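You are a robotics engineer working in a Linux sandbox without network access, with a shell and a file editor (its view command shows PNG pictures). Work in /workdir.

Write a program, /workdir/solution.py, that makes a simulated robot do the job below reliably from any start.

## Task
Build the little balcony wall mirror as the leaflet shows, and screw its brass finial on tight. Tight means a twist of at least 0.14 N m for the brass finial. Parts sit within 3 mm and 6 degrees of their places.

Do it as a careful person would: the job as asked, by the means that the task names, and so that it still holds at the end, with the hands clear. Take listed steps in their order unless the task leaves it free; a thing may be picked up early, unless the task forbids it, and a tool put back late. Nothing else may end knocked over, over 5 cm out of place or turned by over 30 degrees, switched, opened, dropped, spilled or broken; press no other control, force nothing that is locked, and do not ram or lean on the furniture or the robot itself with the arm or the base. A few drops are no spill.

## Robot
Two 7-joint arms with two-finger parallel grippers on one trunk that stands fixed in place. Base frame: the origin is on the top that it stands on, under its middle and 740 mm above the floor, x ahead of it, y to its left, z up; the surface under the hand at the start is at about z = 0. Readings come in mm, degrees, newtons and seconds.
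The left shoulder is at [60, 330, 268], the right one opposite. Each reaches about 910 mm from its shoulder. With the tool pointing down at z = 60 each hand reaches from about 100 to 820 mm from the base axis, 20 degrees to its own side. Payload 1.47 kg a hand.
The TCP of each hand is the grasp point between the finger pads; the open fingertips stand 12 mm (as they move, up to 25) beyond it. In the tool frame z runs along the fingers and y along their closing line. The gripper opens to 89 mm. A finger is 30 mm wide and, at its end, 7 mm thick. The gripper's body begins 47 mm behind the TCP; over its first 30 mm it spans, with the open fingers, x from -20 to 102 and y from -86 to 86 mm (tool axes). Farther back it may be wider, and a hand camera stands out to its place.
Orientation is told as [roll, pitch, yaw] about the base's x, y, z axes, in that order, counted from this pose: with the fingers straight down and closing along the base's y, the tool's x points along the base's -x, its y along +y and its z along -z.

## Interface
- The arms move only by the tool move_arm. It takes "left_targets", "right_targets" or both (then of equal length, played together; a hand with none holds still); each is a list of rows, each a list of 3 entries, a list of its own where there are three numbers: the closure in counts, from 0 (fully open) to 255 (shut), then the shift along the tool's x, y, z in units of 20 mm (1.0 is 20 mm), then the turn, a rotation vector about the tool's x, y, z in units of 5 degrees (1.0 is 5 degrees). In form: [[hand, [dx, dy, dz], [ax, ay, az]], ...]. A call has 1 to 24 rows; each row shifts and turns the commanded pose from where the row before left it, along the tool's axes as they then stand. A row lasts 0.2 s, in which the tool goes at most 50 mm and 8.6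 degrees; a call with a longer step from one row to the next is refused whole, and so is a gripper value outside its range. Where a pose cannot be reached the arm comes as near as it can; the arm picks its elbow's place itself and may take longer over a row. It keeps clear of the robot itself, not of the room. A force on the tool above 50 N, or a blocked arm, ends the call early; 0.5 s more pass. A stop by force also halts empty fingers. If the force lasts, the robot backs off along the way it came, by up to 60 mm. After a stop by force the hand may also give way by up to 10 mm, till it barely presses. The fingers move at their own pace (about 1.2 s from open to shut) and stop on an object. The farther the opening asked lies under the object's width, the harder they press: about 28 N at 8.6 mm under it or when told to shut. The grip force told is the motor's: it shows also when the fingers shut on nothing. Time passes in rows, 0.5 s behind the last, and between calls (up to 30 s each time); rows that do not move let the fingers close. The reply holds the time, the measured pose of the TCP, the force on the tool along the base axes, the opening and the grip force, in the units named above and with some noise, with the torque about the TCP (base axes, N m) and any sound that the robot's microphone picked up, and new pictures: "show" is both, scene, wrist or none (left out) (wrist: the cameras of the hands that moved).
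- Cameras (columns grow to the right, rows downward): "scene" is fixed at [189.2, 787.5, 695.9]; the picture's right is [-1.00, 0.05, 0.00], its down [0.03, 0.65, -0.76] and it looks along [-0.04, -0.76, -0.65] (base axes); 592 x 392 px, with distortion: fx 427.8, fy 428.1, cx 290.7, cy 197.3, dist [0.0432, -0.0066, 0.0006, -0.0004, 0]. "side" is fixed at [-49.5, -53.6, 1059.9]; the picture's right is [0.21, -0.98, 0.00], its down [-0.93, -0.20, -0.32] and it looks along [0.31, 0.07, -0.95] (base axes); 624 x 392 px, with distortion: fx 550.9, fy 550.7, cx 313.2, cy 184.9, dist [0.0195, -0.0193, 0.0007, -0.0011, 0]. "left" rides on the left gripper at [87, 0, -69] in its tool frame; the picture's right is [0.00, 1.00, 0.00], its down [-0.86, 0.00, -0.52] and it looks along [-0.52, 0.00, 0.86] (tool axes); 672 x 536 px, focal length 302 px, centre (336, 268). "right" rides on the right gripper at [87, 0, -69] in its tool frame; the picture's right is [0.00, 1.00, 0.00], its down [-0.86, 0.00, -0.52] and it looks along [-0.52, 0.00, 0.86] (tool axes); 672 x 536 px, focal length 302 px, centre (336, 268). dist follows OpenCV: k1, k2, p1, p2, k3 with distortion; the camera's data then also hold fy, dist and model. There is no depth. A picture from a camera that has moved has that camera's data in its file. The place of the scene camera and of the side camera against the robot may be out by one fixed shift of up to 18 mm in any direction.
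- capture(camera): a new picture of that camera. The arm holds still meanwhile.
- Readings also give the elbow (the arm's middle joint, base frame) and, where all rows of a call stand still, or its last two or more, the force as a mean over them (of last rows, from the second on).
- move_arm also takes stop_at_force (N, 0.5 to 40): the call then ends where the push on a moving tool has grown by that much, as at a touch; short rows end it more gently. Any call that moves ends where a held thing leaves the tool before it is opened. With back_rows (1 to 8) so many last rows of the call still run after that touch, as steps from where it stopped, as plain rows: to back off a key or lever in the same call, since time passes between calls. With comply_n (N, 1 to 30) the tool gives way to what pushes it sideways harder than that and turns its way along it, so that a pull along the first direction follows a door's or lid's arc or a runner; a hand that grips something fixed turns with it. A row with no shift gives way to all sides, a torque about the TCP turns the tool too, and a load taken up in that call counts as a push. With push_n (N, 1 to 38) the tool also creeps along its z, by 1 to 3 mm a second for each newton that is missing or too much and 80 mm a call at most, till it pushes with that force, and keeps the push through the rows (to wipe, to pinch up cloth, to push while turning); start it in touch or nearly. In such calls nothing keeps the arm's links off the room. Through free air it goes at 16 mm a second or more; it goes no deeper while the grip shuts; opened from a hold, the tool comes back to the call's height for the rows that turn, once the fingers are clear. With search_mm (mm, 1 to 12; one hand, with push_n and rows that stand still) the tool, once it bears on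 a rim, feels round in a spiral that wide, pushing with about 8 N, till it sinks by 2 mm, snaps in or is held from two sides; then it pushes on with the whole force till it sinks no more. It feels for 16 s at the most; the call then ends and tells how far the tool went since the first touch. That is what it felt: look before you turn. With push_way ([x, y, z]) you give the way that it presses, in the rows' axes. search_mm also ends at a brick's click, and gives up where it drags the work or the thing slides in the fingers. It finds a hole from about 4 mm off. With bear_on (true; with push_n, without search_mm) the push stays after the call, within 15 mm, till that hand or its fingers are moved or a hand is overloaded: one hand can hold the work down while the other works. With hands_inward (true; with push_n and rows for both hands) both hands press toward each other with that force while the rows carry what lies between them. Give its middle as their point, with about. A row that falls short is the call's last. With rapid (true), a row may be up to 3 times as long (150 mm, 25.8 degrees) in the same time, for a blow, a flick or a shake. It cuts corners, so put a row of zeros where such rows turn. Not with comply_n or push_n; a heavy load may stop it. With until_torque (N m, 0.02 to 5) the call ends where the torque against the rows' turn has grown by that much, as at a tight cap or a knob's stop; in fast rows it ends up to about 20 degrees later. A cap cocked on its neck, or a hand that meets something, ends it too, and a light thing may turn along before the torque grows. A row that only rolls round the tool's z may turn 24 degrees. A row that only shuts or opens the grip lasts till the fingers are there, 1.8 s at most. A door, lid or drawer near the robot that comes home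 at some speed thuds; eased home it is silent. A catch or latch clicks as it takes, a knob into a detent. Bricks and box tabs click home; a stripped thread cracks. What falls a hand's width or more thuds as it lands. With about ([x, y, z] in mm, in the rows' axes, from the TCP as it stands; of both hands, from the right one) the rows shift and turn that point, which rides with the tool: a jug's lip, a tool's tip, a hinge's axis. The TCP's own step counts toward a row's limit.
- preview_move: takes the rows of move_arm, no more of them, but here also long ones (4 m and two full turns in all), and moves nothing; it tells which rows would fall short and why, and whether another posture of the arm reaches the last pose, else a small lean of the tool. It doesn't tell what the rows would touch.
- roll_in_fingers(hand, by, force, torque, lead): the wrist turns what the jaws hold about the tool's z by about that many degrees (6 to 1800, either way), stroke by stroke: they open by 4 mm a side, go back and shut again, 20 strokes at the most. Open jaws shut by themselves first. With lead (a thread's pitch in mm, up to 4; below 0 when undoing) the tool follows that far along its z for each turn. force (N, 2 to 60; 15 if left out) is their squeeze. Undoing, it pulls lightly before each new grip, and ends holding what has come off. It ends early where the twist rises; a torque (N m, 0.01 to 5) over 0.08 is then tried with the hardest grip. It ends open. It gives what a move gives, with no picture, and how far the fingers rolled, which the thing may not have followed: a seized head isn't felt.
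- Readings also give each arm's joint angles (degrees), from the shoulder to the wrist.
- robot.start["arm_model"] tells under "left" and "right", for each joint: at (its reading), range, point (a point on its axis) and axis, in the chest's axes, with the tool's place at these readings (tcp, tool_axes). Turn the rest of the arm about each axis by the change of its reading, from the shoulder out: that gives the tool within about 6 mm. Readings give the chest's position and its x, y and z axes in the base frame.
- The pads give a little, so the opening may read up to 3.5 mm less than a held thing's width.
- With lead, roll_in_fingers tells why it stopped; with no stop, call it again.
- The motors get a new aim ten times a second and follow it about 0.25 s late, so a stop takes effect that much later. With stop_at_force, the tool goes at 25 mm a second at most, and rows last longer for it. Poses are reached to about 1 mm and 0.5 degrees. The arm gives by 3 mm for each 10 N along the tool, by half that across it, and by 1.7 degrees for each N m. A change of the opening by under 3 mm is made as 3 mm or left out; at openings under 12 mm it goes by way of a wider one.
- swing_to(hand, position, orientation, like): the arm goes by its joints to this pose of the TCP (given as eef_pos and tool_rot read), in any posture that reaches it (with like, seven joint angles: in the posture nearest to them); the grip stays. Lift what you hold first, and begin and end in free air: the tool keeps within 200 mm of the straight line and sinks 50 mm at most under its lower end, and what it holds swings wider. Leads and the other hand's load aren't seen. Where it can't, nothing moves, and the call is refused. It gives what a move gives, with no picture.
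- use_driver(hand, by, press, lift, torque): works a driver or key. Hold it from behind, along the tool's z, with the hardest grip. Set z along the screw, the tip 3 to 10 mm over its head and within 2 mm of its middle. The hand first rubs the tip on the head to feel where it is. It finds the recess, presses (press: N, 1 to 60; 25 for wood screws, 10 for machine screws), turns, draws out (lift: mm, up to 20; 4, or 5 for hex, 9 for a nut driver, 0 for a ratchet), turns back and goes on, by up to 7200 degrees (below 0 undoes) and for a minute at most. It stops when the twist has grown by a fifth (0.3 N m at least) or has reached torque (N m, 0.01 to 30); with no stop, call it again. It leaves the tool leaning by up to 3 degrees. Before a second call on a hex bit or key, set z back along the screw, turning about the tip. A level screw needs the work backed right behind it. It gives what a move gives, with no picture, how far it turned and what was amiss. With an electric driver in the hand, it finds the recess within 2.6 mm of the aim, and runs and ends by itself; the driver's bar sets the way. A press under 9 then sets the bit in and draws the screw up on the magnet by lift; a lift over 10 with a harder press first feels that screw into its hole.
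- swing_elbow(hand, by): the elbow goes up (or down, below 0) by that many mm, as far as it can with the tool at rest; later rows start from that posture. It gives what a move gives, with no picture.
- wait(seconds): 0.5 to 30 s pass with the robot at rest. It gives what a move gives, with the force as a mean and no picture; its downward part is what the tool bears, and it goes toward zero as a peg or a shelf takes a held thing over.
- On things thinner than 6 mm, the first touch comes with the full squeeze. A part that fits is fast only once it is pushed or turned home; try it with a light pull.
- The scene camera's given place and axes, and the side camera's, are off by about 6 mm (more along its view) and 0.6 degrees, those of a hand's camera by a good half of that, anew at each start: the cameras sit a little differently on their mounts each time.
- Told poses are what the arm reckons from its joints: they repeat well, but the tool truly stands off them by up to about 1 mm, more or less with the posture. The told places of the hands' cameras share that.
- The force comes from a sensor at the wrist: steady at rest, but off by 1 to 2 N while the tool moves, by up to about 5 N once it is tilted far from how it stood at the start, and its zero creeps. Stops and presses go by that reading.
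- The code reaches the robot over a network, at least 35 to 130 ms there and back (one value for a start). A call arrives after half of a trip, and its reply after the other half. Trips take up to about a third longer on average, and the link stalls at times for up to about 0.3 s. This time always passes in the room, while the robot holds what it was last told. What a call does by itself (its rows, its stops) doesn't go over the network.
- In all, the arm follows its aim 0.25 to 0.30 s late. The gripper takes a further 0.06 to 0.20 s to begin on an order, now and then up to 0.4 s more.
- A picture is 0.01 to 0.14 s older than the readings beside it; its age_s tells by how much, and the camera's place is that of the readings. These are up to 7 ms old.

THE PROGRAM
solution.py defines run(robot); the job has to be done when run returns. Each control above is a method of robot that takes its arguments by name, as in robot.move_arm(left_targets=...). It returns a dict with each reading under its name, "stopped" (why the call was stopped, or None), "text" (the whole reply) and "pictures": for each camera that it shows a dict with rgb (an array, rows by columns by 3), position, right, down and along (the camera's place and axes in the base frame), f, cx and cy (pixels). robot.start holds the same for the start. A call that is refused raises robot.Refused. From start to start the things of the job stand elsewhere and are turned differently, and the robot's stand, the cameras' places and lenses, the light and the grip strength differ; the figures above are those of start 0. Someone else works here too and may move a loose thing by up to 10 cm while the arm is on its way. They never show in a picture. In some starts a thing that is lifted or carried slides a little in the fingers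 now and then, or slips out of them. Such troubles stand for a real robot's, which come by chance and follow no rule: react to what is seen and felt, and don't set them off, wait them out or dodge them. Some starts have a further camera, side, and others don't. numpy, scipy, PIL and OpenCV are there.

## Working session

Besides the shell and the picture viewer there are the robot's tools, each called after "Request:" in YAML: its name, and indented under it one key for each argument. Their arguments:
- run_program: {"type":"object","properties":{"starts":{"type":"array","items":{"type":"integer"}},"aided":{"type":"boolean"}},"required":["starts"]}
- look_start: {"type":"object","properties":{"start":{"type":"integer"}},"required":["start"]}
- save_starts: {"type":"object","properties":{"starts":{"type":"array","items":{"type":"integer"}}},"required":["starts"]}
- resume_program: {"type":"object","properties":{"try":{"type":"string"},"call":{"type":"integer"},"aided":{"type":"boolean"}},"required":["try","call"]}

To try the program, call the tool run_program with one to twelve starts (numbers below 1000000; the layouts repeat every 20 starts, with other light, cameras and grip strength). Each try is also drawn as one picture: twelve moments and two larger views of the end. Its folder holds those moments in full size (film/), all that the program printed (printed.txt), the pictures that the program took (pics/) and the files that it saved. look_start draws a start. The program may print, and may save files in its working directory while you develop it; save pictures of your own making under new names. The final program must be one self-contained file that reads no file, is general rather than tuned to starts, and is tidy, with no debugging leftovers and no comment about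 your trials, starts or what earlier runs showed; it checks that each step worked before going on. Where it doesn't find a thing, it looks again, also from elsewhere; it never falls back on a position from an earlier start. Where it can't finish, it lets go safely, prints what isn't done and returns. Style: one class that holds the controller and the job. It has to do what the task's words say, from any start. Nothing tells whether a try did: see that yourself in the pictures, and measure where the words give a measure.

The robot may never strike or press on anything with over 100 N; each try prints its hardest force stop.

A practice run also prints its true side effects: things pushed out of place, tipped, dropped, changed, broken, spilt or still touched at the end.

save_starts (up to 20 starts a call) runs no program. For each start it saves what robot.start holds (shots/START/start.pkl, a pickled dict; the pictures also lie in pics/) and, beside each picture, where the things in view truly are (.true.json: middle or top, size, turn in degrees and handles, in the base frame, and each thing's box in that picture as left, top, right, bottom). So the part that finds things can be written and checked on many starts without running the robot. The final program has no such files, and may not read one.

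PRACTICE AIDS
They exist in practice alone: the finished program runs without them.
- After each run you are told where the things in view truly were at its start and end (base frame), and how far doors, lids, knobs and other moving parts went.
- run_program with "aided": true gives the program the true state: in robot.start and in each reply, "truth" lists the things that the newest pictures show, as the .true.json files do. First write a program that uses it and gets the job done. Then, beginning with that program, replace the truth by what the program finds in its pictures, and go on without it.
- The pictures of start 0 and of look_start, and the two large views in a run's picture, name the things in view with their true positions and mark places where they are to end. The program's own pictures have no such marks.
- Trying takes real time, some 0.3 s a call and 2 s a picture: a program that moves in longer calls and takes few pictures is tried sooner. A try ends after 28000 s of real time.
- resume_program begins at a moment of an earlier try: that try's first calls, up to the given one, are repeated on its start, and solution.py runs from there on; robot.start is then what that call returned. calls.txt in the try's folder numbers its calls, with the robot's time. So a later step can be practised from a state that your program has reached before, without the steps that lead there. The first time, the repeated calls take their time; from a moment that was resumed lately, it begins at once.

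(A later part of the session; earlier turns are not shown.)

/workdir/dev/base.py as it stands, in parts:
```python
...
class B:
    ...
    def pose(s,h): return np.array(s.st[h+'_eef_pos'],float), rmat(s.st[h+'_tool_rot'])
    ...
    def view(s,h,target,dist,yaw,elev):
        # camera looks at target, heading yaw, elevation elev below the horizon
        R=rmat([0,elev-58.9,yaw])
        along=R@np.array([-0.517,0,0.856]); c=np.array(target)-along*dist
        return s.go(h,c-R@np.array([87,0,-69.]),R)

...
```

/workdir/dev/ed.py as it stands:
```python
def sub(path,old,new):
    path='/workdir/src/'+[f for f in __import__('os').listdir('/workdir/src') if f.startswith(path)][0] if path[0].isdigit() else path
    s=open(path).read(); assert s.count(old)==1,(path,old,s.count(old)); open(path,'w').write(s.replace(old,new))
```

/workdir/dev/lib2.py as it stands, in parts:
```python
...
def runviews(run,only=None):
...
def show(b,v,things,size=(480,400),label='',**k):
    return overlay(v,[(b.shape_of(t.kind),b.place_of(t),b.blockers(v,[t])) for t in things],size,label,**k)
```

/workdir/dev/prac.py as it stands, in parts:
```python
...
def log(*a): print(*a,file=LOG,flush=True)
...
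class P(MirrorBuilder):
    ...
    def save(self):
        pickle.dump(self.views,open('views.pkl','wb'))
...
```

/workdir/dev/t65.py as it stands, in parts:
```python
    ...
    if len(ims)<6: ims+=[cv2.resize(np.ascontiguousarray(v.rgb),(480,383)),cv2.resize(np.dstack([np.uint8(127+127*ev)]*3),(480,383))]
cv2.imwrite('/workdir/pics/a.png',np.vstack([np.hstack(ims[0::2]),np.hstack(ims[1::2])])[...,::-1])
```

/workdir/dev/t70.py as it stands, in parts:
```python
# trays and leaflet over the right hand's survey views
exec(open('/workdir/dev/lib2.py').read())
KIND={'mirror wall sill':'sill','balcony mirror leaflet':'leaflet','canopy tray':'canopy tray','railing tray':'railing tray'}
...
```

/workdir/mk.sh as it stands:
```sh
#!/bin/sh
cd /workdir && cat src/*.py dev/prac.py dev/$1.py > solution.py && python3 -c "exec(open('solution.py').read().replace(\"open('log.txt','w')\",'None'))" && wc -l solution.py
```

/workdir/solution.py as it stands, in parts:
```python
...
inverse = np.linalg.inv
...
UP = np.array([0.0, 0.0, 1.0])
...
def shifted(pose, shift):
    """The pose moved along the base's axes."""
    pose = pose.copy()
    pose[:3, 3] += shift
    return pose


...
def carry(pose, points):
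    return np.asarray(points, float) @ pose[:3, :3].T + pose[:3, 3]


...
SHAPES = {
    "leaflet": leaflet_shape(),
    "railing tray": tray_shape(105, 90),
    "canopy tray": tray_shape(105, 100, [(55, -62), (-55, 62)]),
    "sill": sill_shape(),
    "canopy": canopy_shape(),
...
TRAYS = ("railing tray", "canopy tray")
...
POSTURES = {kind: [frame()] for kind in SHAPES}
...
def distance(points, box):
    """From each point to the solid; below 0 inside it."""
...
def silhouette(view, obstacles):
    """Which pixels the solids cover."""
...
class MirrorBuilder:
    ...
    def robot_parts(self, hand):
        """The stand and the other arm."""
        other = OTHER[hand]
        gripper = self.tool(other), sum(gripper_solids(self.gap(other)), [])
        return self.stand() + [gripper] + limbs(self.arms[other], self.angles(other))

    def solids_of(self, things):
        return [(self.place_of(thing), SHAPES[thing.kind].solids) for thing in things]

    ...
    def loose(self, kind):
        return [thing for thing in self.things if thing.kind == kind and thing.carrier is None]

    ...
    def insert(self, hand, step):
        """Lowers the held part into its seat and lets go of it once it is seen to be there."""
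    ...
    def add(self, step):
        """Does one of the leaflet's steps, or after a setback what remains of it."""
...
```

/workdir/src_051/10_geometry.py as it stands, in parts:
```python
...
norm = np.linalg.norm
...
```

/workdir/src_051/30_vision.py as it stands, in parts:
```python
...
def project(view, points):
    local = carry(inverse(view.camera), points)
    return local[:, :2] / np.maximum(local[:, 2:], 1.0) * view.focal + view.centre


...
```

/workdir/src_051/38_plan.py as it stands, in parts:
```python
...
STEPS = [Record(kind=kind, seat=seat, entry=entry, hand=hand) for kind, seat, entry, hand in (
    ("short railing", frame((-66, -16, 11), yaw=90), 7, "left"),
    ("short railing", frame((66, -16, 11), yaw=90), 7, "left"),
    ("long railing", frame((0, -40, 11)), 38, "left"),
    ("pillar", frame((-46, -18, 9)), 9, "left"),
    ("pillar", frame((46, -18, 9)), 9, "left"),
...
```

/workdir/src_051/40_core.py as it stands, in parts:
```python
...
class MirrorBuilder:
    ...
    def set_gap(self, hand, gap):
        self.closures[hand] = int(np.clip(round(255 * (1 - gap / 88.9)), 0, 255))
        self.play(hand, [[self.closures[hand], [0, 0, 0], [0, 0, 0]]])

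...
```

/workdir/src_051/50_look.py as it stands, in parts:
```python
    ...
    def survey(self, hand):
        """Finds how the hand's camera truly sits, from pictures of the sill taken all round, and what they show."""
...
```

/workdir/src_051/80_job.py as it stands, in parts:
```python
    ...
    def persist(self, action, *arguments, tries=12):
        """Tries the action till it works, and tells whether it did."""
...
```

```bash
cd /workdir; cat dev/run_a.py 2>/dev/null | head -120; echo ------; cat dev/run_x.py 2>/dev/null | head -80; echo -----; cat dev/lib2.py; cat dev/ed.py; nproc
```

```text
def run(robot):
    b=P(robot)
    try: b.build()
    except Exception: log(traceback.format_exc()); print('CRASH',traceback.format_exc()[-200:])
    b.save()
------
def run(robot):
    b=P(robot); b.restore('049_start75',0); b.stashed=tuple(range(8)); h='left'
    V=pickle.load(open('/workdir/runs/049_start75/views.pkl','rb'))[81]
    b.things=[Record(kind=k,pose=inverse(V['tool'])@p if c else p,carrier=c,trust=t,lead=0.0,close=True,hand=h,width=6,tries=1,doubtful=False) for k,p,c,t in V['after']]
    b.closures[h]=255
    try:
        try: raise RuntimeError('slip')
        except RuntimeError: b.recover()
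        print([b.persist(b.add,s) for s in STEPS[:3]])
    except Exception: log(traceback.format_exc()); print('CRASH',traceback.format_exc()[-300:])
    b.save()
-----
import glob,pickle,sys,time
exec(compile(''.join(open(f).read() for f in sorted(glob.glob('/workdir/src/*.py'))),'all_src','exec'))
exec('def overlay'+open('/workdir/dev/lib.py').read().split('def overlay')[1].split('def loadview')[0])
np.set_printoptions(precision=2,suppress=True,linewidth=170)
def runviews(run,only=None):
    run=glob.glob('/workdir/runs/'+run)[0]
    V=pickle.load(open(run+'/views.pkl','rb')); out={}
    F=sorted((f for f in glob.glob(run+'/pics/*.png') if not f.split('/')[-1].startswith('000')),key=lambda f:int(f.split('/')[-1].split('_')[0]))
    if len(F)!=len(V): print('count mismatch',len(F),len(V))
    for (n,d),f in zip(V.items(),F[-len(V):] if len(F)>len(V) else F):
        if only is not None and n not in only: continue
        im=cv2.imread(f)
        if im is None: continue
        rgb=im[...,::-1]
        out[n]=Record(**d,rgb=rgb,n=n,image=cv2.GaussianBlur(np.float32(rgb*d['gains']),(0,0),0.6),run=run.split('/')[-1])
    return out
def builder(v,state='before'):
    st=pickle.load(open('/workdir/shots/0/start.pkl','rb'))
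    b=MirrorBuilder(Record(start=st)); b.readings.update(getattr(v,'readings',{}))
    if not hasattr(v,'readings'):
        o=OTHER[v.hand]; b.readings[o+'_eef_pos']=[300,SIDES[o]*480,440]; b.readings[o+'_joint angles']=joints_for(b.arms[o],tool_pose((300,SIDES[o]*480,440),180))
    if state:
        L=getattr(v,state,v.before)
        sill=[p for k,p,c,t in L if k=='sill']
        for k,p,c,t in L:
            b.things.append(Record(kind=k,pose=inverse(v.tool)@p if c in SIDES else inverse(sill[0])@p if c else p,carrier=c,trust=t,lead=0.0))
    return b
def show(b,v,things,size=(480,400),label='',**k):
    return overlay(v,[(b.shape_of(t.kind),b.place_of(t),b.blockers(v,[t])) for t in things],size,label,**k)
def sub(path,old,new):
    path='/workdir/src/'+[f for f in __import__('os').listdir('/workdir/src') if f.startswith(path)][0] if path[0].isdigit() else path
    s=open(path).read(); assert s.count(old)==1,(path,old,s.count(old)); open(path,'w').write(s.replace(old,new))
2
```

```bash
cd /workdir; cat dev/prac.py; cat runs/052_start117/printed.txt; ls runs/052_start117/pics | grep png | tail -75 | tr '\n' ' '; tail -5 runs/052_start117/calls.txt; cat dev/tr.py | head -60
```

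```text
# ---- practice wrapper (logging only)
import pickle,time,traceback
np.set_printoptions(precision=1,suppress=True,linewidth=200)
KIND={'mirror wall sill':'sill','short railing':'short railing','long railing':'long railing','turned pillar':'pillar','red canopy':'canopy','white dome':'dome','brass finial':'finial','balcony mirror leaflet':'leaflet','canopy tray':'canopy tray','railing tray':'railing tray'}
LOG=open('log.txt','w')
def log(*a): print(*a,file=LOG,flush=True)
def brief(p): return '%s y%.1f t%.1f'%(p[:3,3].round(1),bearing(p[:3,0]) if tilt_of(p)<45 or abs(p[2,0])<0.5 else bearing(p[:3,2]),tilt_of(p))
_fit=fit; FITS=[]
def fit(view,model,guess,pivot,spread,*a,**k):
    r=_fit(view,model,guess,pivot,spread,*a,**k); FITS.append(r); del FITS[:-60]; return r
class P(MirrorBuilder):
    n=0; views=None
    def call(self,control,**a):
        try: r=super().call(control,**a)
        except self.robot.Refused as e: log('   REFUSED',control,str(e)[:200]); raise
        self.n+=1
        h=a.get('hand') or ('left' if 'left_targets' in a else 'right')
        if control=='preview_move': 'every row' in r['text'] or 'another posture' in r['text'] or log('   #%d preview'%self.n,h,r['text'].split('row 1:')[-1][:80])
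        elif control!='capture' and ('short' in r['text'] or (r['stopped'] and 'as much as was asked' not in r['stopped']) or set(a)-{'left_targets','right_targets','hand','position','orientation','like','stop_at_force','push_n'} or 'sound' in r['text'].lower() or 'hear' in r['text'].lower()):
            log('   #%d t%.0f'%(self.n,r['time']),control,{k:v for k,v in a.items() if 'targets' not in k and k not in('hand','position','orientation','like')},'->',np.array(r[h+'_eef_pos']),'F',np.array(r[h+'_force']),'gap',r[h+'_finger_gap'],'|',r['stopped'],'|',' '.join(l for l in r['text'].split('\n') if not l.startswith(('left_','right_','time','chest','left joints','right joints','stopped')))[:260])
        return r
    def snap(self,hand):
        v=super().snap(hand); v.n=self.n
        self.views=self.views or {}
        self.views[self.n]=dict(camera=v.camera,focal=v.focal,centre=v.centre,tool=v.tool,gap=v.gap,hand=hand,gains=np.median(self.casts[hand],axis=0),truth=self.readings.get('truth'),readings={k:x for k,x in self.readings.items() if k.startswith(('left_','right_'))},before=[(t.kind,self.place_of(t),t.carrier,t.trust) for t in self.things])
        self.last=self.n
        return v
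    def note(self,view):
        self.views[view.n]['after']=[(t.kind,self.place_of(t),t.carrier,t.trust) for t in self.things]; self.views[view.n]['camera']=view.camera
    def review(self,view,*a,**k):
        t0=time.process_time(); super().review(view,*a,**k); self.note(view)
        if not (a or k): log('#%d review %s %.1fs:'%(view.n,view.hand,time.process_time()-t0),' '.join('%s%s:%.2f%s'%(t.kind[:3],t.kind.split()[-1][0],t.trust,self.err(t,view)) for t in sorted(self.things,key=lambda t:list(SHAPES).index(t.kind)) if not t.carrier))
    def err(self,t,view):
        tr=[x for x in self.views[view.n]['truth'] or [] if KIND.get(x['name'])==t.kind]
        if not tr or t.kind=='leaflet': return ''
        m=SHAPES[t.kind]; pts=surface(m.solids,400.); c=carry(self.place_of(t),(pts.min(0)+pts.max(0))/2)
        x=min(tr,key=lambda x:norm(c-x['centre'])); e=norm(c-x['centre']); dy=wrapped(bearing(self.place_of(t)[:3,0])-x['yaw']) if m.period else 0
        if m.period==180: dy=wrapped(2*dy)/2
        dt=tilt_of(self.place_of(t))-x.get('tilt',0)
        return '(e%.0f,%.0f,%.0f)'%(e,dy,dt) if e>2.5 or abs(dy)>2.5 or abs(dt)>5 else ''
    def survey(self,hand):
        super().survey(hand); log('calibrated',hand,untwist(self.mounts[hand]).round(1).tolist(),'sill',brief(self.sill.pose),'table',self.table_end)
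    def stash(self,name):
        pickle.dump({k:getattr(self,k) for k in ('things','mounts','casts','closures','upset','out_of_reach','arms','n','steps_done','table_end')},open('state_%s.pkl'%name,'wb')); log('STASH',name,'call',self.n)
    def restore(self,run,name):
        self.__dict__.update(pickle.load(open('/workdir/runs/%s/state_%s.pkl'%(run,name),'rb'))); self.call('wait',seconds=0.5)
    def save(self):
        pickle.dump(self.views,open('views.pkl','wb'))
    def leads_on(self,hand,step,pose):
        t0=time.process_time(); r=super().leads_on(hand,step,pose); log('leads_on',r,brief(pose),'%.1fs'%(time.process_time()-t0)); return r
    def plan_grasp(self,hand,step,thing,*a):
        t0=time.process_time(); n=self.n; p=super().plan_grasp(hand,step,thing,*a)
        log('plan',hand,'land' if a[0] else 'seat',thing.kind,brief(thing.pose),'%.1fs %d previews'%(time.process_time()-t0,self.n-n),p and ('cost %.1f tool %s hd %.0f lean %.0f local %s'%(p.cost,p.tool[:3,3],bearing(p.tool[:3,1])-90,np.degrees(np.arcsin(p.tool[2,0])),p.grasp.tool[:3,3])))
        return p
    def check_hold(self,view):
        t=self.load(view.hand)
        old=t.pose; del FITS[:]
        try: super().check_hold(view)
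        finally:
            self.note(view)
            log('#%d hold'%view.n,t.kind,' '.join('m%.2f s%.2f'%(r.match,r.seen) for r in FITS[:2]),'wide%.2f'%max(r.match for r in FITS[2:]) if FITS[2:] else '',untwist(t.pose@inverse(old)).round(1).tolist(),'gap',view.gap)
    def show_hold(self,hand):
        t=self.load(hand); old=t.pose; del FITS[:]
        super().show_hold(hand); f=max(FITS,key=lambda r:r.hits)
        log('#%d SHOW'%self.last,t.kind,'m%.2f s%.2f'%(f.match,f.seen),untwist(t.pose@inverse(old)).round(1).tolist())
    def hand_over(self,hand):
        t=self.load(hand); log('#%d HANDOVER'%self.n,hand); super().hand_over(hand); log('#%d HANDED'%self.n,t.hand,t.width)
    def shows_seated(self,view,thing):
        r=super().shows_seated(view,thing); self.note(view); f=FITS[-1]
        log('#%d SEAT'%view.n,thing.kind,r,'m%.2f s%.2f'%(f.match,f.seen),f.change.round(1).tolist()); return r
    def add(self,step):
        i=[j for j,x in enumerate(STEPS) if x is step][0]
        if i not in self.stashed: self.stash(i); self.stashed=self.stashed+(i,)
        log('==== STEP',i,step.kind,'t%.0f'%self.readings['time']); super().add(step)
    stashed=()
    def recover(self):
        log('SETBACK #%d'%self.n,traceback.format_exc().strip().split('\n')[-1],'|',' '.join(f.name for f in traceback.extract_tb(__import__('sys').exc_info()[2])[1:])); super().recover()
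    def stroke(self,hand,step,finial,arc):
        p=self.tool(hand)
        try: super().stroke(hand,step,finial,arc)
        finally: log('TORQUE %.2f'%finial.twist,finial.beyond,self.yaws(),self.fol,'#%d arc'%self.n,arc,'from',p[:3,3].round(1),'hd %.0f'%heading_of(p),'left %.1f'%(finial.pose[2,3]-167.3),'z',self.zs[:1],self.zs[-2:],'F %.1f %.1f'%(max(self.fs+(0,)),np.mean(self.fs or 0)),' '.join(self.rolls)); self.rolls=self.zs=self.fs=()
    def track(self,view,thing):
        old=thing.pose; r=super().track(view,thing)
        if thing.kind=='sill' and self.load(view.hand): log('#%d sill'%view.n,r,'%.2f'%thing.trust,untwist(inverse(old)@thing.pose).round(2).tolist(),'z%.2f'%thing.pose[2,3])
        return r
    def spin(self,hand,c,*a,**k):
        super().spin(hand,c,*a,**k); r=self.readings; self.rolls=self.rolls+(('%.0f:'%a[0] if a[0]!=15 else '')+'%.0f'%(100*r[hand+'_torque'][2]),); self.zs+=(r[hand+'_eef_pos'][2],); self.fs+=(norm(r[hand+'_force'][:2]),)
    rolls=zs=fs=()
    def yaws(self):
        T={x['name']:x for x in self.readings.get('truth') or []}
        try: return 'sill %s %.0f rel %.0f'%(T['mirror wall sill']['centre'][:2],T['mirror wall sill']['yaw'],wrapped(T['mirror wall sill']['yaw']-T['brass finial']['yaw']))
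        except KeyError: return ''
    def follow(self,hand,finial):
        old=self.sill.pose
        try: super().follow(hand,finial)
        finally:
            T={x['name']:x for x in self.readings.get('truth') or []}; f=FITS[-1]
            self.fol='fol m%.2f s%.2f %s'%(f.match,f.seen,f.change[:3].round(1).tolist())
    fol=''
    def start_thread(self,hand,step):
        self.stash('thread'); super().start_thread(hand,step)
    def press_down(self,hand,goal,*a,**k):
        r=super().press_down(hand,goal,*a,**k); log('PRESS',self.load(hand).kind,'short %.1f'%r,'at',self.tool(hand)[:3,3].round(2).tolist(),'F',self.readings[hand+'_force'],'T',self.readings[hand+'_torque'],'#%d'%self.n); return r
Setback: the short railing does not go into its seat.
Setback: the right hand falls short.
Setback: the right hand is stopped on its way.
Setback: there is no way to take the finial as it lies.
Setback: the right hand is stopped on its way.
The mirror is built and its finial is tight.
245_left.png 248_left.png 256_left.png 263_left.png 267_left.png 271_left.png 275_left.png 285_left.png 288_left.png 295_left.png 303_left.png 306_left.png 310_left.png 314_left.png 326_right.png 329_right.png 337_right.png 343_right.png 346_right.png 367_right.png 368_right.png 373_right.png 389_right.png 392_right.png 411_right.png 414_right.png 421_right.png 426_right.png 430_right.png 447_right.png 452_right.png 460_right.png 463_right.png 484_right.png 489_right.png 496_right.png 499_right.png 506_right.png 507_right.png 518_right.png 526_right.png 529_right.png 536_right.png 537_right.png 548_right.png 551_right.png 554_right.png 558_right.png 567_right.png 570_right.png 577_right.png 578_right.png 588_right.png 597_right.png 600_right.png 607_right.png 608_right.png 620_right.png 627_right.png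 631_right.png 638_right.png 644_right.png 647_right.png 677_right.png 700_right.png 722_right.png 745_right.png 768_right.png 790_right.png 813_right.png 836_right.png 858_right.png 881_right.png 906_right.png 920_right.png 859 984.1 s move_arm
860 985.3 s move_arm
861 985.4 s capture
862 985.6 s preview_move
863 988.1 s swing_to
# tr.py run [names]: changes of the truth from picture to picture
import sys,pickle,numpy as np
V=pickle.load(open('/workdir/runs/%s/views.pkl'%sys.argv[1],'rb')); names=sys.argv[2].split(',') if len(sys.argv)>2 else ['sill']
tol=float(sys.argv[3]) if len(sys.argv)>3 else 2
last={}; out=[]
for n,v in V.items():
    for x in v['truth'] or []:
        if any(k in x['name'] for k in names):
            k=x['name']; c=np.r_[x['centre'],x['yaw']]
            if k not in last or np.abs(c-last[k][1]).max()>tol:
                out.append('#%d(%s) %s %s'%(n,last[k][0] if k in last else '',k.split()[-1][:3],c.round().astype(int).tolist())); last[k]=[n,c]
            last[k][0]=n
print('; '.join(out))
```

View /workdir/runs/052_start117/film.png

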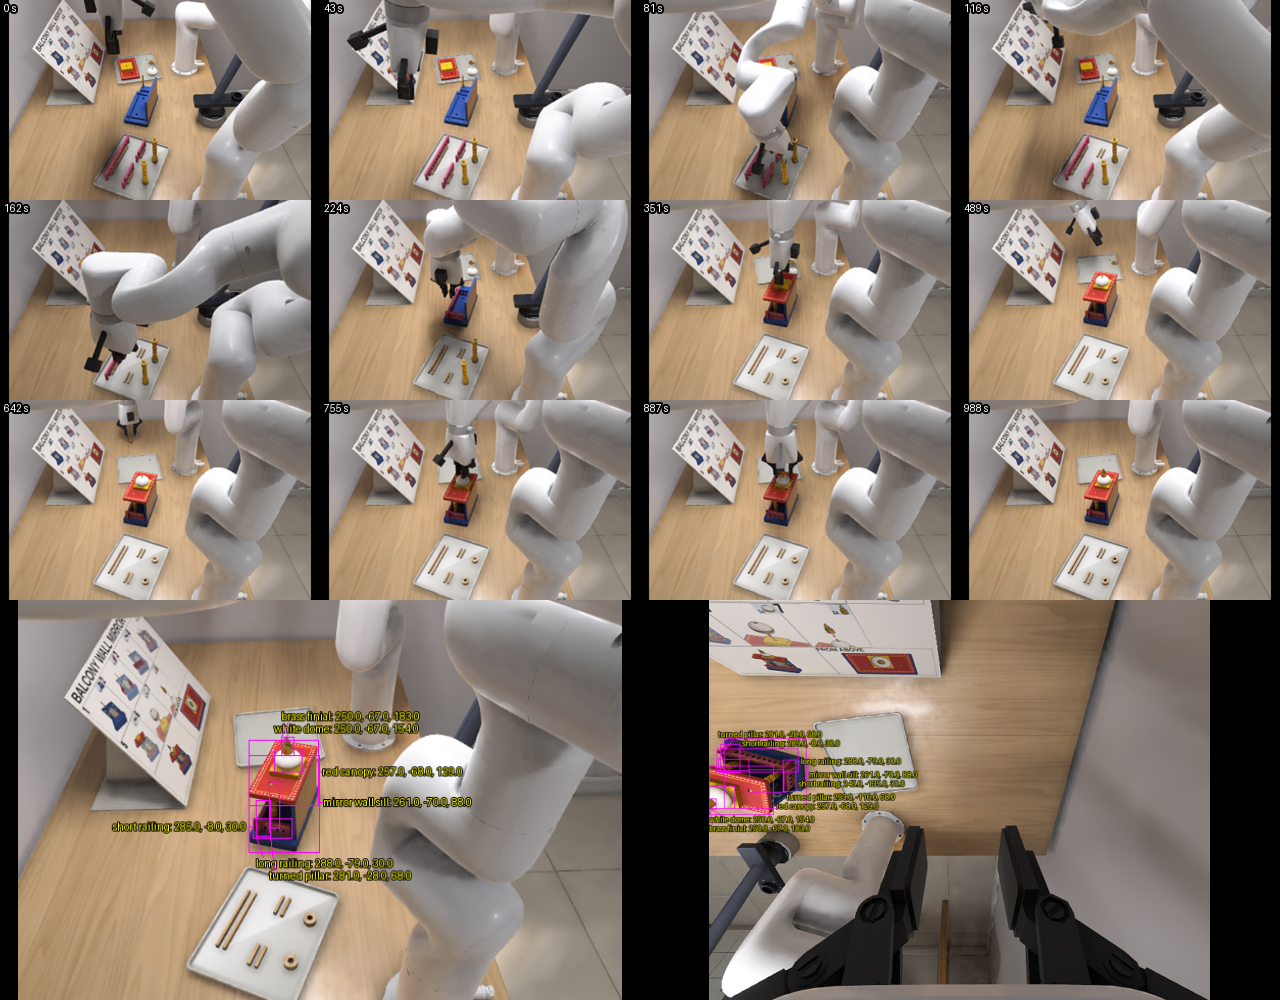

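```bash
cd /workdir; cp solution.py dev/final_051.py; cat > /tmp/e.py <<'E'
import sys; sys.path.insert(0,'dev')
from ed import sub
sub('50','''    def floor_at(self, point):
        trays = [thing for thing in self.things if thing.kind in TRAYS]
        inside = any(distance(carry(inverse(tray.pose), [(*point[:2], 2)]), SHAPES[tray.kind].solids[0])[0] < 0
                     for tray in trays)
        return 5.0 if inside else 0.0
''','''    def floors(self):
        """What a part may lie on, as pose, solid and height: the trays, then the sill, then the canopy in its seat."""
        things = sum(map(self.loose, TRAYS + ("sill",)), [])
        things += [thing for thing in self.things if (thing.kind, thing.carrier) == ("canopy", "sill")]
        return [(pose, box, pose[2, 3] + box.high[2]) for pose, (box, *_) in self.solids_of(things)]

    def floor_at(self, point):
        return max([0.0] + [height for pose, box, height in self.floors()
                            if distance(carry(inverse(pose), [(*point[:2], height - 1)]), box)[0] < 0])
''')
sub('50','''        covered = silhouette(view, masks + (self.robot_parts(view.hand) if "pillar" in earlier else []))
        blockers, found = self.blockers(view, sum(map(self.loose, family), [])), []
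        for kind in family:
            postures = POSTURES[kind] if kind in self.upset else POSTURES[kind][:1]
''','''        covered = silhouette(view, masks + (self.robot_parts(view.hand) if "pillar" in earlier else []))
        blockers, found, heights = self.blockers(view, sum(map(self.loose, family), [])), [], [0.0]
        if self.dropped.intersection(family) and self.loose("sill"):
            place, top, height = self.floors()[-1]
            above = [(pose, [box for box in solids if pose[2, 3] + box.high[2] > height + 1]) for pose, solids in masks]
            covered = covered & ~silhouette(view, [(place, [top])]) | silhouette(view, masks[:1] + above)
            heights.append(height)
        for kind in family:
            postures = [shifted(posture, UP * height) for height in heights
                        for posture in (POSTURES[kind] if kind in self.upset else POSTURES[kind][:1])]
''')
sub('50','''        """All things of this family that the picture seems to show."""''','''        """All things of this family that the picture seems to show. One that was dropped may lie on the mirror."""''')
sub('40','''        self.upset = {"finial"}
''','''        self.upset = {"finial"}
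        self.dropped = set()
''')
sub('80','''        self.upset.add(thing.kind)
''','''        self.upset.add(thing.kind)
        self.dropped.add(thing.kind)
''')
E
python /tmp/e.py; cat runs/052_start122/pics/150_left.json; sed -n 1,60p dev/lib.py
```

```text
{"position": [369.3, 152.1, 261.2], "right": [-0.0003, -1.0, -0.0062], "down": [-0.8563, -0.0029, 0.5166], "along": [-0.5166, 0.0055, -0.8563], "f": 302.4, "cx": 336.0, "cy": 268.0, "age_s": 0.047}import glob,pickle
for f in sorted(glob.glob('/workdir/src/[123]*.py')): exec(compile(open(f).read(),f,'exec'))
np.set_printoptions(precision=2,suppress=True,linewidth=170)
def told_camera(pic):
    T=np.eye(4); U,_,V=np.linalg.svd(np.array([pic['right'],pic['down'],pic['along']]).T); T[:3,:3]=U@V; T[:3,3]=pic['position']; return T
def mkview(d,h,c=np.zeros(6)):
    pic=d['pic']; r=d['read']
    tool=frame(r[h+'_eef_pos'],*r[h+'_tool_rot'])@FINGERS_DOWN
    return Record(image=cv2.GaussianBlur(pic['rgb'].astype(np.float32),(0,0),0.6),camera=told_camera(pic)@twist(c),focal=pic['f'],centre=np.array([pic['cx'],pic['cy']]),tool=tool,gap=r[h+'_finger_gap'])
def overlay(view,items,size=(480,400),label='',pad=14,full=False):
    # items: (model,pose,blockers)
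    allp=[];dots=[]
    for m,p,b in items:
        rows,_=visible_contour(view,m,p,b)
        if len(rows)==0: continue
        uv=project(view,rows[:,:3]); n=(rows[:,3:6]@view.camera[:3,:3])[:,:2]; n/=norm(n,axis=1,keepdims=True)
        off,sc=find_edges(view,uv,n,rows[:,6],rows[:,7],2)
        allp.append(uv); dots+=list(zip(uv,(sc>0.2)&(np.abs(off)<0.9)))
    H,W=view.image.shape[:2]
    if allp and not full:
        uv=np.vstack(allp); lo=np.maximum(uv.min(0)-pad,0).astype(int); hi=np.minimum(uv.max(0)+pad,[W,H]).astype(int)
    else: lo=np.array([0,0]);hi=np.array([W,H])
    S=min(size[0]/(hi[0]-lo[0]),size[1]/(hi[1]-lo[1]))*0.995
    im=cv2.resize(np.clip(view.image[lo[1]:hi[1],lo[0]:hi[0],::-1],0,255).astype(np.uint8),None,fx=S,fy=S,interpolation=cv2.INTER_CUBIC)
    for q,g in dots: cv2.circle(im,tuple((((q-lo+0.5)*S-0.5)*16).astype(int).tolist()),16,(0,255,0) if g else (255,0,255),-1,cv2.LINE_AA,4)
    o=np.zeros((size[1],size[0],3),np.uint8); o[:im.shape[0],:im.shape[1]]=im[::-1,::-1]
    cv2.putText(o,label,(3,14),0,0.45,(0,0,0),3); cv2.putText(o,label,(3,14),0,0.45,(255,255,255),1); return o
def sheet(ims,cols,name='a'):
    ims=list(ims)
    while len(ims)%cols: ims.append(ims[0]*0)
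    cv2.imwrite('/workdir/pics/'+name+'.png',np.vstack([np.hstack(ims[i:i+cols]) for i in range(0,len(ims),cols)]))
KIND={'mirror wall sill':'sill','short railing':'short railing','long railing':'long railing','turned pillar':'pillar','red canopy':'canopy','white dome':'dome','brass finial':'finial','balcony mirror leaflet':'leaflet','canopy tray':'canopy tray','railing tray':'railing tray'}
def truepose(t):
    k=KIND[t['name']]; h=t['size'][2]/2
    if k=='leaflet': return k,frame(np.array(t['centre'])*[1,1,0],yaw=t['yaw'])@frame((0,-96.8,5.5),roll=60)
    T=frame(t['centre'],0,t['tilt'],t['yaw'])@frame((0,{'sill':11,'canopy':7}.get(k,0),-h))
    return k,T
def loadview(f):
    d=pickle.load(open(f,'rb'))
    v=Record(**{k:d[k] for k in('camera','focal','centre','tool','gap','hand')},rgb=d['rgb'],name=f.split('runs/')[-1][:-4],d=d)
    v.image=cv2.GaussianBlur((d['rgb']*d.get('gains',colour_gains(d['rgb']))).astype(np.float32),(0,0),0.6)
    v.truth=[truepose(t) for t in d.get('truth') or []]
    return v
```

```bash
cd /workdir; sed -n 150,175p runs/052_start122/calls.txt | tr '\n' ';'; for k in 160 163 167 170 174 177; do cut -c1-45 runs/052_start122/pics/${k}_left.json; echo; done
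cat > dev/run_x.py <<'E'
def run(robot):
    b=P(robot); b.stashed=tuple(range(8))
    try:
        b.closures['left']=255; b.set_gap('left',89)
        for h in ('right','left'): b.survey(h)
        b.things=[t for t in b.things if t.kind!='short railing']
        b.things.append(Record(kind='short railing',pose=STEPS[0].seat,carrier='sill',trust=0.9,lead=0.0,close=True,hand='left',width=6,tries=1,doubtful=False))
        b.steps_done=1; b.upset.add('short railing'); b.dropped.add('short railing'); b.memory=[]
        print([b.persist(b.add,s,tries=5) for s in STEPS[1:2]])
    except Exception: log(traceback.format_exc()); print('CRASH',traceback.format_exc()[-300:])
    b.save()
E
./mk.sh run_x
```

```text
150 172.2 s capture;151 173.6 s preview_move;152 176.3 s swing_to;153 176.4 s capture;154 178.1 s preview_move;155 181.6 s swing_to;156 181.6 s capture;157 182.6 s preview_move;158 184.0 s swing_to;159 184.1 s capture;160 185.6 s preview_move;161 191.1 s swing_to;162 191.2 s capture;163 192.8 s preview_move;164 197.4 s swing_to;165 197.5 s preview_move;166 201.4 s swing_to;167 201.4 s capture;168 202.2 s preview_move;169 206.5 s swing_to;170 206.6 s capture;171 207.4 s preview_move;172 209.7 s swing_to;173 210.7 s move_arm;174 210.8 s capture;175 211.4 s preview_move;{"position": [172.1, 221.0, 470.1], "right": 

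{"position": [433.0, 200.7, 453.7], "right": 

{"position": [224.2, 265.9, 400.0], "right": 

{"position": [412.1, 451.9, 454.4], "right": 

{"position": [453.2, 1.9, 484.2], "right": [0

{"position": [299.4, 473.7, 465.0], "right": 

2105 solution.py
```

Request:
resume_program:
  try: "052_start122"
  call: 162
  aided: true

```text
start 122: the program ran to its end; ended at 553 s after 278 calls; force stops 0; side effects: none; picture: runs/053_start122/film.png
truly, at the start (base frame, mm): mirror wall sill middle [255.0, 89.0, 88.0], turned 79.0 degrees; short railing middle [251.0, 412.0, 24.0], turned -101.0 degrees; short railing middle [233.0, 318.0, 24.0], turned -101.0 degrees; long railing middle [300.0, 353.0, 24.0], turned -101.0 degrees; turned pillar middle [197.0, 414.0, 66.0], turned -101.0 degrees; turned pillar middle [182.0, 335.0, 66.0], turned -101.0 degrees; red canopy middle [304.0, -222.0, 16.0], turned -91.0 degrees; white dome middle [39.0, -208.0, 14.0], turned 51.0 degrees; brass finial middle [122.0, -161.0, 10.0], turned -119.0 degrees; balcony mirror leaflet middle [492.0, -254.0, 133.0], turned -94.0 degrees; canopy tray middle [265.0, -222.0, 7.0], turned -91.0 degrees
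truly, at the end (base frame, mm): mirror wall sill middle [256.0, 87.0, 88.0], turned 79.0 degrees; short railing middle [248.0, 21.0, 30.0], turned 168.0 degrees; short railing middle [290.0, 195.0, 14.0], turned -137.0 degrees; long railing middle [301.0, 353.0, 24.0], turned -101.0 degrees; turned pillar middle [197.0, 414.0, 66.0], turned -101.0 degrees; turned pillar middle [182.0, 335.0, 66.0], turned -101.0 degrees; red canopy middle [304.0, -222.0, 16.0], turned -91.0 degrees; white dome middle [39.0, -208.0, 14.0], turned 51.0 degrees; brass finial middle [122.0, -161.0, 10.0], turned -119.0 degrees; railing tray middle [247.0, 364.0, 8.0], turned -101.0 degrees
Setback: the right hand is stopped on its way.
Setback: the short railing is not in its seat.
Setback: the right hand is stopped on its way.
Setback: the fingers missed the short railing.
Setback: there is no way to take the short railing as it lies.
[False]
```

```bash
cd /workdir; cut -c1-260 runs/053_start122/log.txt | grep -v "^#.* review right\|PRESS" | head -120
```

```text
calibrated right [84.4, -1.3, -71.1, -24.5, -24.3, 87.7] sill [245.4  90.7   0.3] y79.2 t0.2 table -700
#36 review left 1.2s: leal:1.00 rait:0.79 cant:0.97 sils:0.69 canc:0.99 lonr:0.94 pilp:0.81 pilp:0.80 domd:0.99 finf:0.95
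#39 review left 0.7s: leal:1.00 rait:0.79 cant:0.98 sils:0.72 canc:0.99 lonr:0.94 pilp:0.81 pilp:0.80 domd:0.99 finf:0.95
#42 review left 1.1s: leal:1.00 rait:0.86(e4,0,0) cant:1.00 sils:0.76 canc:0.99 lonr:0.94 pilp:0.81 pilp:0.80 domd:0.99 finf:0.95
#45 review left 0.5s: leal:1.00 rait:0.86(e4,0,0) cant:1.00 sils:0.73 canc:0.99 lonr:0.94 pilp:0.81 pilp:0.80 domd:0.99 finf:0.95
#48 review left 0.8s: leal:1.00 rait:0.98 cant:1.00 sils:0.71 canc:0.99 lonr:0.94 pilp:0.81 pilp:0.80 domd:0.99 finf:0.95
#51 review left 1.5s: leal:1.00 rait:1.00 cant:1.00 sils:0.73 canc:0.99 lonr:0.94 pilp:0.81 pilp:0.80 domd:0.99 finf:0.95
calibrated left [85.7, -1.6, -72.7, -24.5, -24.0, 87.7] sill [245.5  90.6   0.1] y79.2 t0.1 table -700
==== STEP 1 short railing t259
plan left seat short railing [290.2 137.7  20.9] y170.1 t90.0 0.0s 0 previews None
plan right seat short railing [290.2 137.7  20.9] y170.1 t90.0 0.0s 0 previews None
plan left land short railing [290.2 137.7  20.9] y170.1 t90.0 0.4s 4 previews cost 24.5 tool [311.6 114.6  44.9] hd -190 lean -0 local [-25.  -24.1  19. ]
plan right land short railing [290.2 137.7  20.9] y170.1 t90.0 0.5s 6 previews cost 26.3 tool [311.6 114.6  44.9] hd -190 lean -0 local [-25.  -24.1  19. ]
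#72 review left 3.6s: leal:1.00 rait:1.00(e5,-0,1) cant:1.00 sils:0.92 canc:0.99 lonr:0.94 shor:0.86 pilp:0.87 pilp:0.87 domd:0.99 finf:0.95
#75 review left 2.6s: leal:1.00 rait:1.00(e5,-0,1) cant:1.00 sils:0.96 canc:0.99 lonr:0.94 shor:0.93 pilp:0.87 pilp:0.87 domd:0.99 finf:0.95
#82 hold short railing m0.92 s1.00 m0.93 s1.00  [-0.7, 0.3, -0.3, 0.0, 0.1, 0.1] gap 38.0
#82 HANDOVER left
#88 hold short railing m0.80 s1.00 m0.79 s1.00  [-0.1, -0.1, 0.1, -0.1, 0.1, -0.0] gap 38.0
#98 HANDED right 6
#99 hold short railing m0.83 s1.00 m0.82 s1.00  [0.8, 0.1, 0.5, -0.0, -0.0, 0.3] gap 6.0
leads_on True [280. -60.   0.] y-0.1 t0.1 0.1s
plan right seat short railing [280.9 -59.3   0. ] y-0.0 t0.0 0.1s 4 previews cost 3.2 tool [270.9 -59.4  39.2] hd -0 lean -0 local [-10.    0.   39.2]
#127 hold short railing m0.80 s1.00 m0.80 s1.00  [0.0, -0.2, -0.2, 0.0, -0.1, 0.1] gap 6.0
   #132 t363 swing_to {} -> [282.6 150.5 249. ] F [ 0.2  0.8 -0.3] gap 0.0 | stopped (right hand): the held thing left the tool; the commanded pose is now the measured one | head pan, tilt: [14.7, 68.9] heard: thud
SETBACK #132 RuntimeError: the right hand is stopped on its way | add add insert line_up travel swing
==== STEP 1 short railing t366
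#134 SEAT short railing False m0.02 s0.92 [-0.2, 0.3, 0.3, -0.1, -0.1, 0.2, 0.1]
#137 SEAT short railing False m0.10 s0.81 [-0.1, 1.3, 0.7, -0.3, -0.1, 0.7, 0.0]
#140 SEAT short railing False m0.03 s0.90 [0.4, 0.4, -0.6, -0.1, 0.2, 0.3, -0.0]
#143 SEAT short railing False m0.08 s1.00 [-0.5, -0.6, -0.2, 0.2, -0.2, -0.2, -0.0]
SETBACK #143 RuntimeError: the short railing is not in its seat | add add check_seat
==== STEP 1 short railing t386
plan left seat short railing [295.5 186.2   3.1] y37.2 t90.0 0.0s 0 previews None
plan right seat short railing [295.5 186.2   3.1] y37.2 t90.0 0.0s 0 previews None
plan left land short railing [295.5 186.2   3.1] y37.2 t90.0 0.4s 4 previews cost 24.8 tool [326.9 186.1  27.1] hd -143 lean 0 local [25.  24.1 19. ]
plan right land short railing [295.5 186.2   3.1] y37.2 t90.0 0.5s 6 previews cost 27.5 tool [326.9 186.1  27.1] hd -143 lean 0 local [25.  24.1 19. ]
#169 review left 3.6s: leal:1.00 rait:0.88(e4,0,1) cant:1.00(e3,-0,0) sils:0.79 canc:0.99 lonr:0.61 shor:0.65(e16,-179,-104) pilp:0.87(e3,0,0) pilp:0.87 domd:0.99(e3,0,0) finf:0.95
plan left seat short railing [317.5 170.8   1.5] y-144.9 t0.2 0.1s 4 previews cost 3.5 tool [333.2 181.8  40.6] hd -145 lean -0 local [-19.    0.   39.2]
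#176 review left 3.8s: leal:1.00 rait:0.96(e4,0,0) cant:1.00(e3,-0,0) sils:0.79 canc:0.99 lonr:0.60 shor:0.65(e16,1,-104) pilp:0.87 pilp:0.87 domd:0.99(e3,0,0) finf:0.95
plan left seat short railing [318.1 170.1   1.3] y34.5 t0.2 1.2s 4 previews cost 17.8 tool [310.  164.6  47.1] hd -146 lean -0 local [-10.    0.   45.7]
plan right seat short railing [318.1 170.1   1.3] y34.5 t0.2 1.3s 6 previews cost 17.0 tool [310.  164.6  47.1] hd -146 lean -0 local [-10.    0.   45.7]
plan left seat short railing [317.1 169.8   0.4] y-145.7 t0.0 0.2s 8 previews cost 3.7 tool [332.8 180.5  39.6] hd -146 lean 0 local [-19.    0.   39.2]
#207 review left 3.6s: leal:1.00 rait:0.96(e4,0,0) cant:1.00(e3,-0,0) sils:0.87 canc:0.99 lonr:0.55 shor:0.75(e24,-180,-104) pilp:0.87 pilp:0.87 domd:0.99(e3,0,0) finf:0.95
#210 review left 2.3s: leal:1.00 rait:0.96(e4,0,0) cant:1.00(e3,-0,0) sils:0.87 canc:0.99 lonr:0.55 shor:0.64(e17,-180,-104) pilp:0.87 pilp:0.87 domd:0.99(e3,0,0) finf:0.95
plan left seat short railing [319.6 171.5   0.9] y34.2 t0.0 1.2s 4 previews cost 17.9 tool [311.3 165.9  46.6] hd -146 lean -0 local [-10.    0.   45.7]
plan right seat short railing [319.6 171.5   0.9] y34.2 t0.0 1.3s 7 previews cost 17.1 tool [311.3 165.9  46.6] hd -146 lean -0 local [-10.    0.   45.7]
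SETBACK #234 RuntimeError: the right hand is stopped on its way | add add fetch pick clasp move
==== STEP 1 short railing t497
plan left seat short railing [317.5 169.5   0.1] y34.3 t0.0 0.9s 8 previews cost 19.9 tool [309.2 163.9  45.8] hd -146 lean 0 local [-10.    0.   45.7]
plan right seat short railing [317.5 169.5   0.1] y34.3 t0.0 0.8s 4 previews cost 20.4 tool [304.3 160.5  45.8] hd -146 lean 0 local [-16.    0.   45.7]
#251 review left 4.7s: leal:1.00 rait:0.96(e4,0,0) cant:1.00(e3,-0,0) sils:0.81 canc:0.99 lonr:0.62 shor:0.69(e15,179,-104) pilp:0.87 pilp:0.87 domd:0.99(e3,0,0) finf:0.95
#254 review left 3.5s: leal:1.00 rait:0.96(e4,0,0) cant:1.00(e3,-0,0) sils:0.84 canc:0.99 lonr:0.62 shor:0.65(e25,179,-104) pilp:0.87 pilp:0.87 domd:0.99(e3,0,0) finf:0.95
plan left seat short railing [317.6 169.8   0.4] y-145.3 t0.0 0.1s 4 previews cost 3.7 tool [333.2 180.7  39.6] hd -145 lean 0 local [-19.    0.   39.2]
#261 review left 4.8s: leal:1.00 rait:0.96(e4,0,0) cant:1.00(e3,-0,0) sils:0.84 canc:0.99 lonr:0.58 shor:0.77(e24,180,-104) pilp:0.87 pilp:0.87 domd:0.99(e3,0,0) finf:0.95
#264 review left 2.3s: leal:1.00 rait:0.96(e4,0,0) cant:1.00(e3,-0,0) sils:0.84 canc:0.99 lonr:0.58 shor:0.65(e17,-0,-104) pilp:0.87 pilp:0.87 domd:0.99(e3,0,0) finf:0.95
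SETBACK #269 RuntimeError: the fingers missed the short railing | add add fetch pick clasp
==== STEP 1 short railing t540
plan left seat short railing [319.4 171.1   0.9] y-145.2 t0.0 0.1s 4 previews cost 4.4 tool [332.6 180.3  40. ] hd -145 lean -0 local [-16.    0.   39.2]
#277 review left 6.1s: leal:1.00 rait:0.96(e4,0,0) cant:1.00(e3,-0,0) sils:0.84 canc:0.99 lonr:0.59 shor:0.65(e11,-3,-9) pilp:0.87 pilp:0.87 domd:0.99(e3,0,0) finf:0.95
plan left seat short railing [298.8 181.1   3.1] y-139.6 t90.0 0.0s 0 previews None
plan right seat short railing [298.8 181.1   3.1] y-139.6 t90.0 0.0s 0 previews None
plan left land short railing [298.8 181.1   3.1] y-139.6 t90.0 0.1s 0 previews None
plan right land short railing [298.8 181.1   3.1] y-139.6 t90.0 0.1s 0 previews None
SETBACK #277 RuntimeError: there is no way to take the short railing as it lies | add add fetch choose
```

View /workdir/runs/053_start122/film.png

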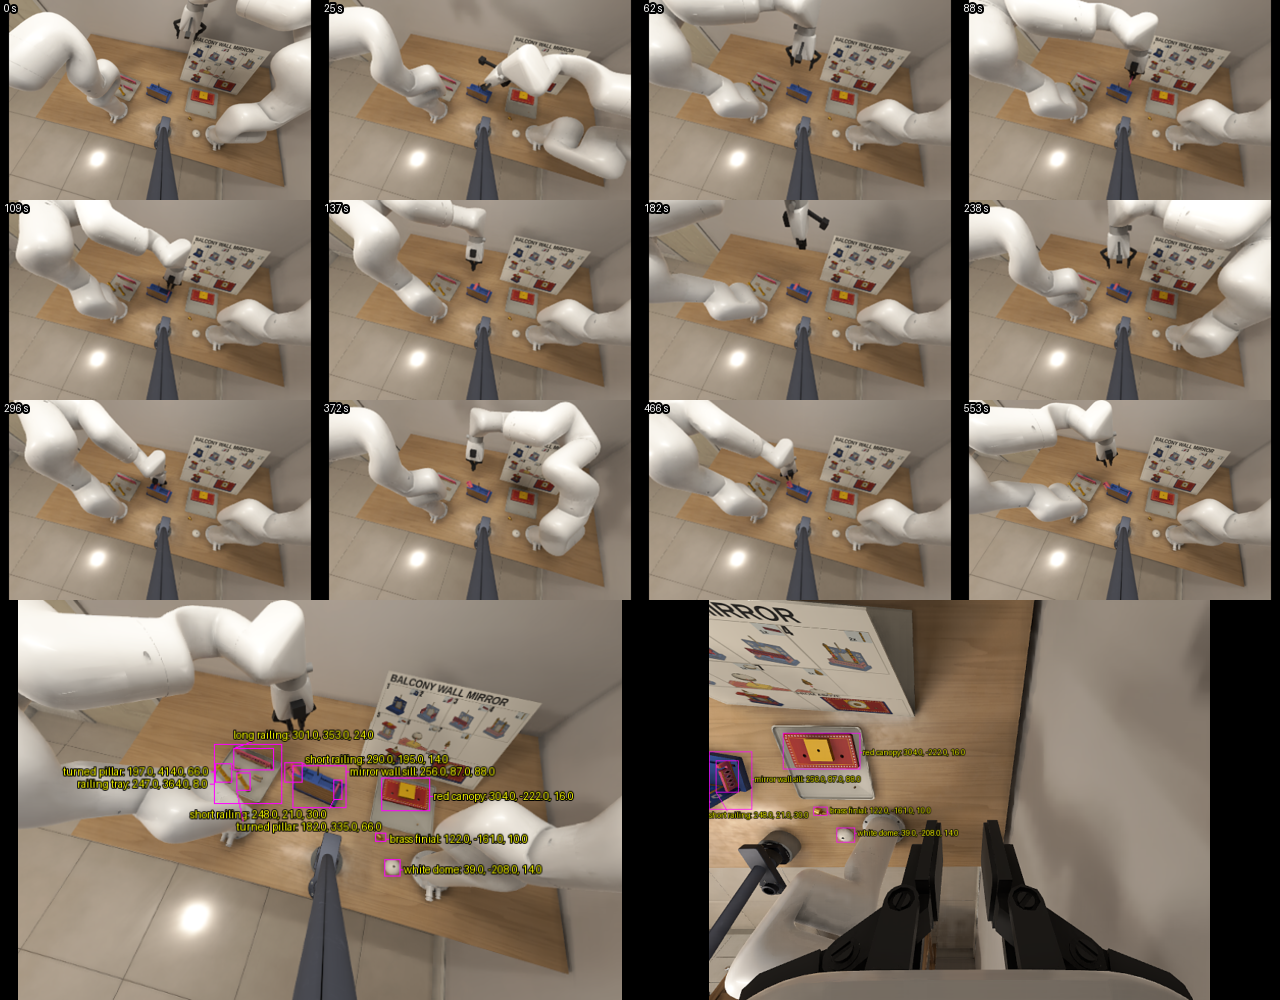

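```bash
cd /workdir; cat > dev/t80.py <<'E'
exec(open('/workdir/dev/lib2.py').read())
V=runviews('053_start122'); ims=[]
for n,v in V.items():
    if n<133: continue
    tr=[x for x in v.truth if x['name']=='short railing' and x['centre'][2]<25]
    print(n,v.hand,v.camera[:3,3].round(),[(x['centre'],x['yaw'],x.get('tilt'),x.get('size')) for x in tr])
    if tr and len(ims)<12:
        p=project(v,np.array([tr[0]['centre']],float))[0]; r=70*302/norm(v.camera[:3,3]-tr[0]['centre'])
        M=np.array([[200/r,0,200-p[0]*200/r],[0,200/r,200-p[1]*200/r]])
        im=cv2.warpAffine(np.ascontiguousarray(v.rgb[...,::-1]),M,(400,400),flags=cv2.INTER_CUBIC); cv2.putText(im,str(n),(5,20),0,0.6,(255,255,255),2); ims.append(im)
while len(ims)%4: ims.append(ims[0]*0)
cv2.imwrite('pics/a.png',np.vstack([np.hstack(ims[i:i+4]) for i in range(0,len(ims),4)]))
print(tr[0])
E
python dev/t80.py
```

```text
count mismatch 45 44
134 right [365. 136. 372.] [([303.0, 176.0, 17.0], -146.0, 104, [72.0, 6.0, 38.0])]
137 right [458. 153. 200.] [([303.0, 176.0, 17.0], -146.0, 104, [72.0, 6.0, 38.0])]
140 right [369. 153. 263.] [([303.0, 176.0, 17.0], -146.0, 104, [72.0, 6.0, 38.0])]
143 right [262. 153. 280.] [([303.0, 176.0, 17.0], -146.0, 104, [72.0, 6.0, 38.0])]
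151 left [174. 218. 473.] [([303.0, 176.0, 17.0], -146.0, 104, [72.0, 6.0, 38.0])]
155 left [493. 173. 174.] [([303.0, 176.0, 17.0], -146.0, 104, [72.0, 6.0, 38.0])]
169 left [394. 239. 210.] [([303.0, 176.0, 17.0], -146.0, 104, [72.0, 6.0, 38.0])]
176 left [403. 233. 223.] [([303.0, 176.0, 17.0], -146.0, 104, [72.0, 6.0, 38.0])]
192 right [379. 213. 229.] [([303.0, 176.0, 17.0], -146.0, 104, [72.0, 6.0, 38.0])]
195 right [376. 212. 146.] [([303.0, 176.0, 17.0], -146.0, 104, [72.0, 6.0, 38.0])]
207 left [402. 230. 222.] [([303.0, 176.0, 17.0], -146.0, 104, [72.0, 6.0, 38.0])]
210 left [404. 232. 148.] [([303.0, 176.0, 17.0], -146.0, 104, [72.0, 6.0, 38.0])]
227 right [381. 216. 227.] [([303.0, 176.0, 17.0], -146.0, 104, [72.0, 6.0, 38.0])]
230 right [375. 210. 145.] [([303.0, 176.0, 17.0], -146.0, 104, [72.0, 6.0, 38.0])]
251 left [379. 213. 229.] [([303.0, 176.0, 17.0], -145.0, 104, [72.0, 6.0, 38.0])]
254 left [376. 213. 148.] [([303.0, 176.0, 17.0], -145.0, 104, [72.0, 6.0, 38.0])]
261 left [403. 230. 222.] [([303.0, 176.0, 17.0], -145.0, 104, [72.0, 6.0, 38.0])]
264 left [404. 232. 149.] [([303.0, 176.0, 17.0], -145.0, 104, [72.0, 6.0, 38.0])]
277 left [402. 231. 223.] [([290.0, 195.0, 14.0], -137.0, 99, [72.0, 6.0, 38.0])]
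{'name': 'short railing', 'centre': [290.0, 195.0, 14.0], 'size': [72.0, 6.0, 38.0], 'yaw': -137.0, 'tilt': 99, 'foot_top_z': [0.0, 27.0]}
```

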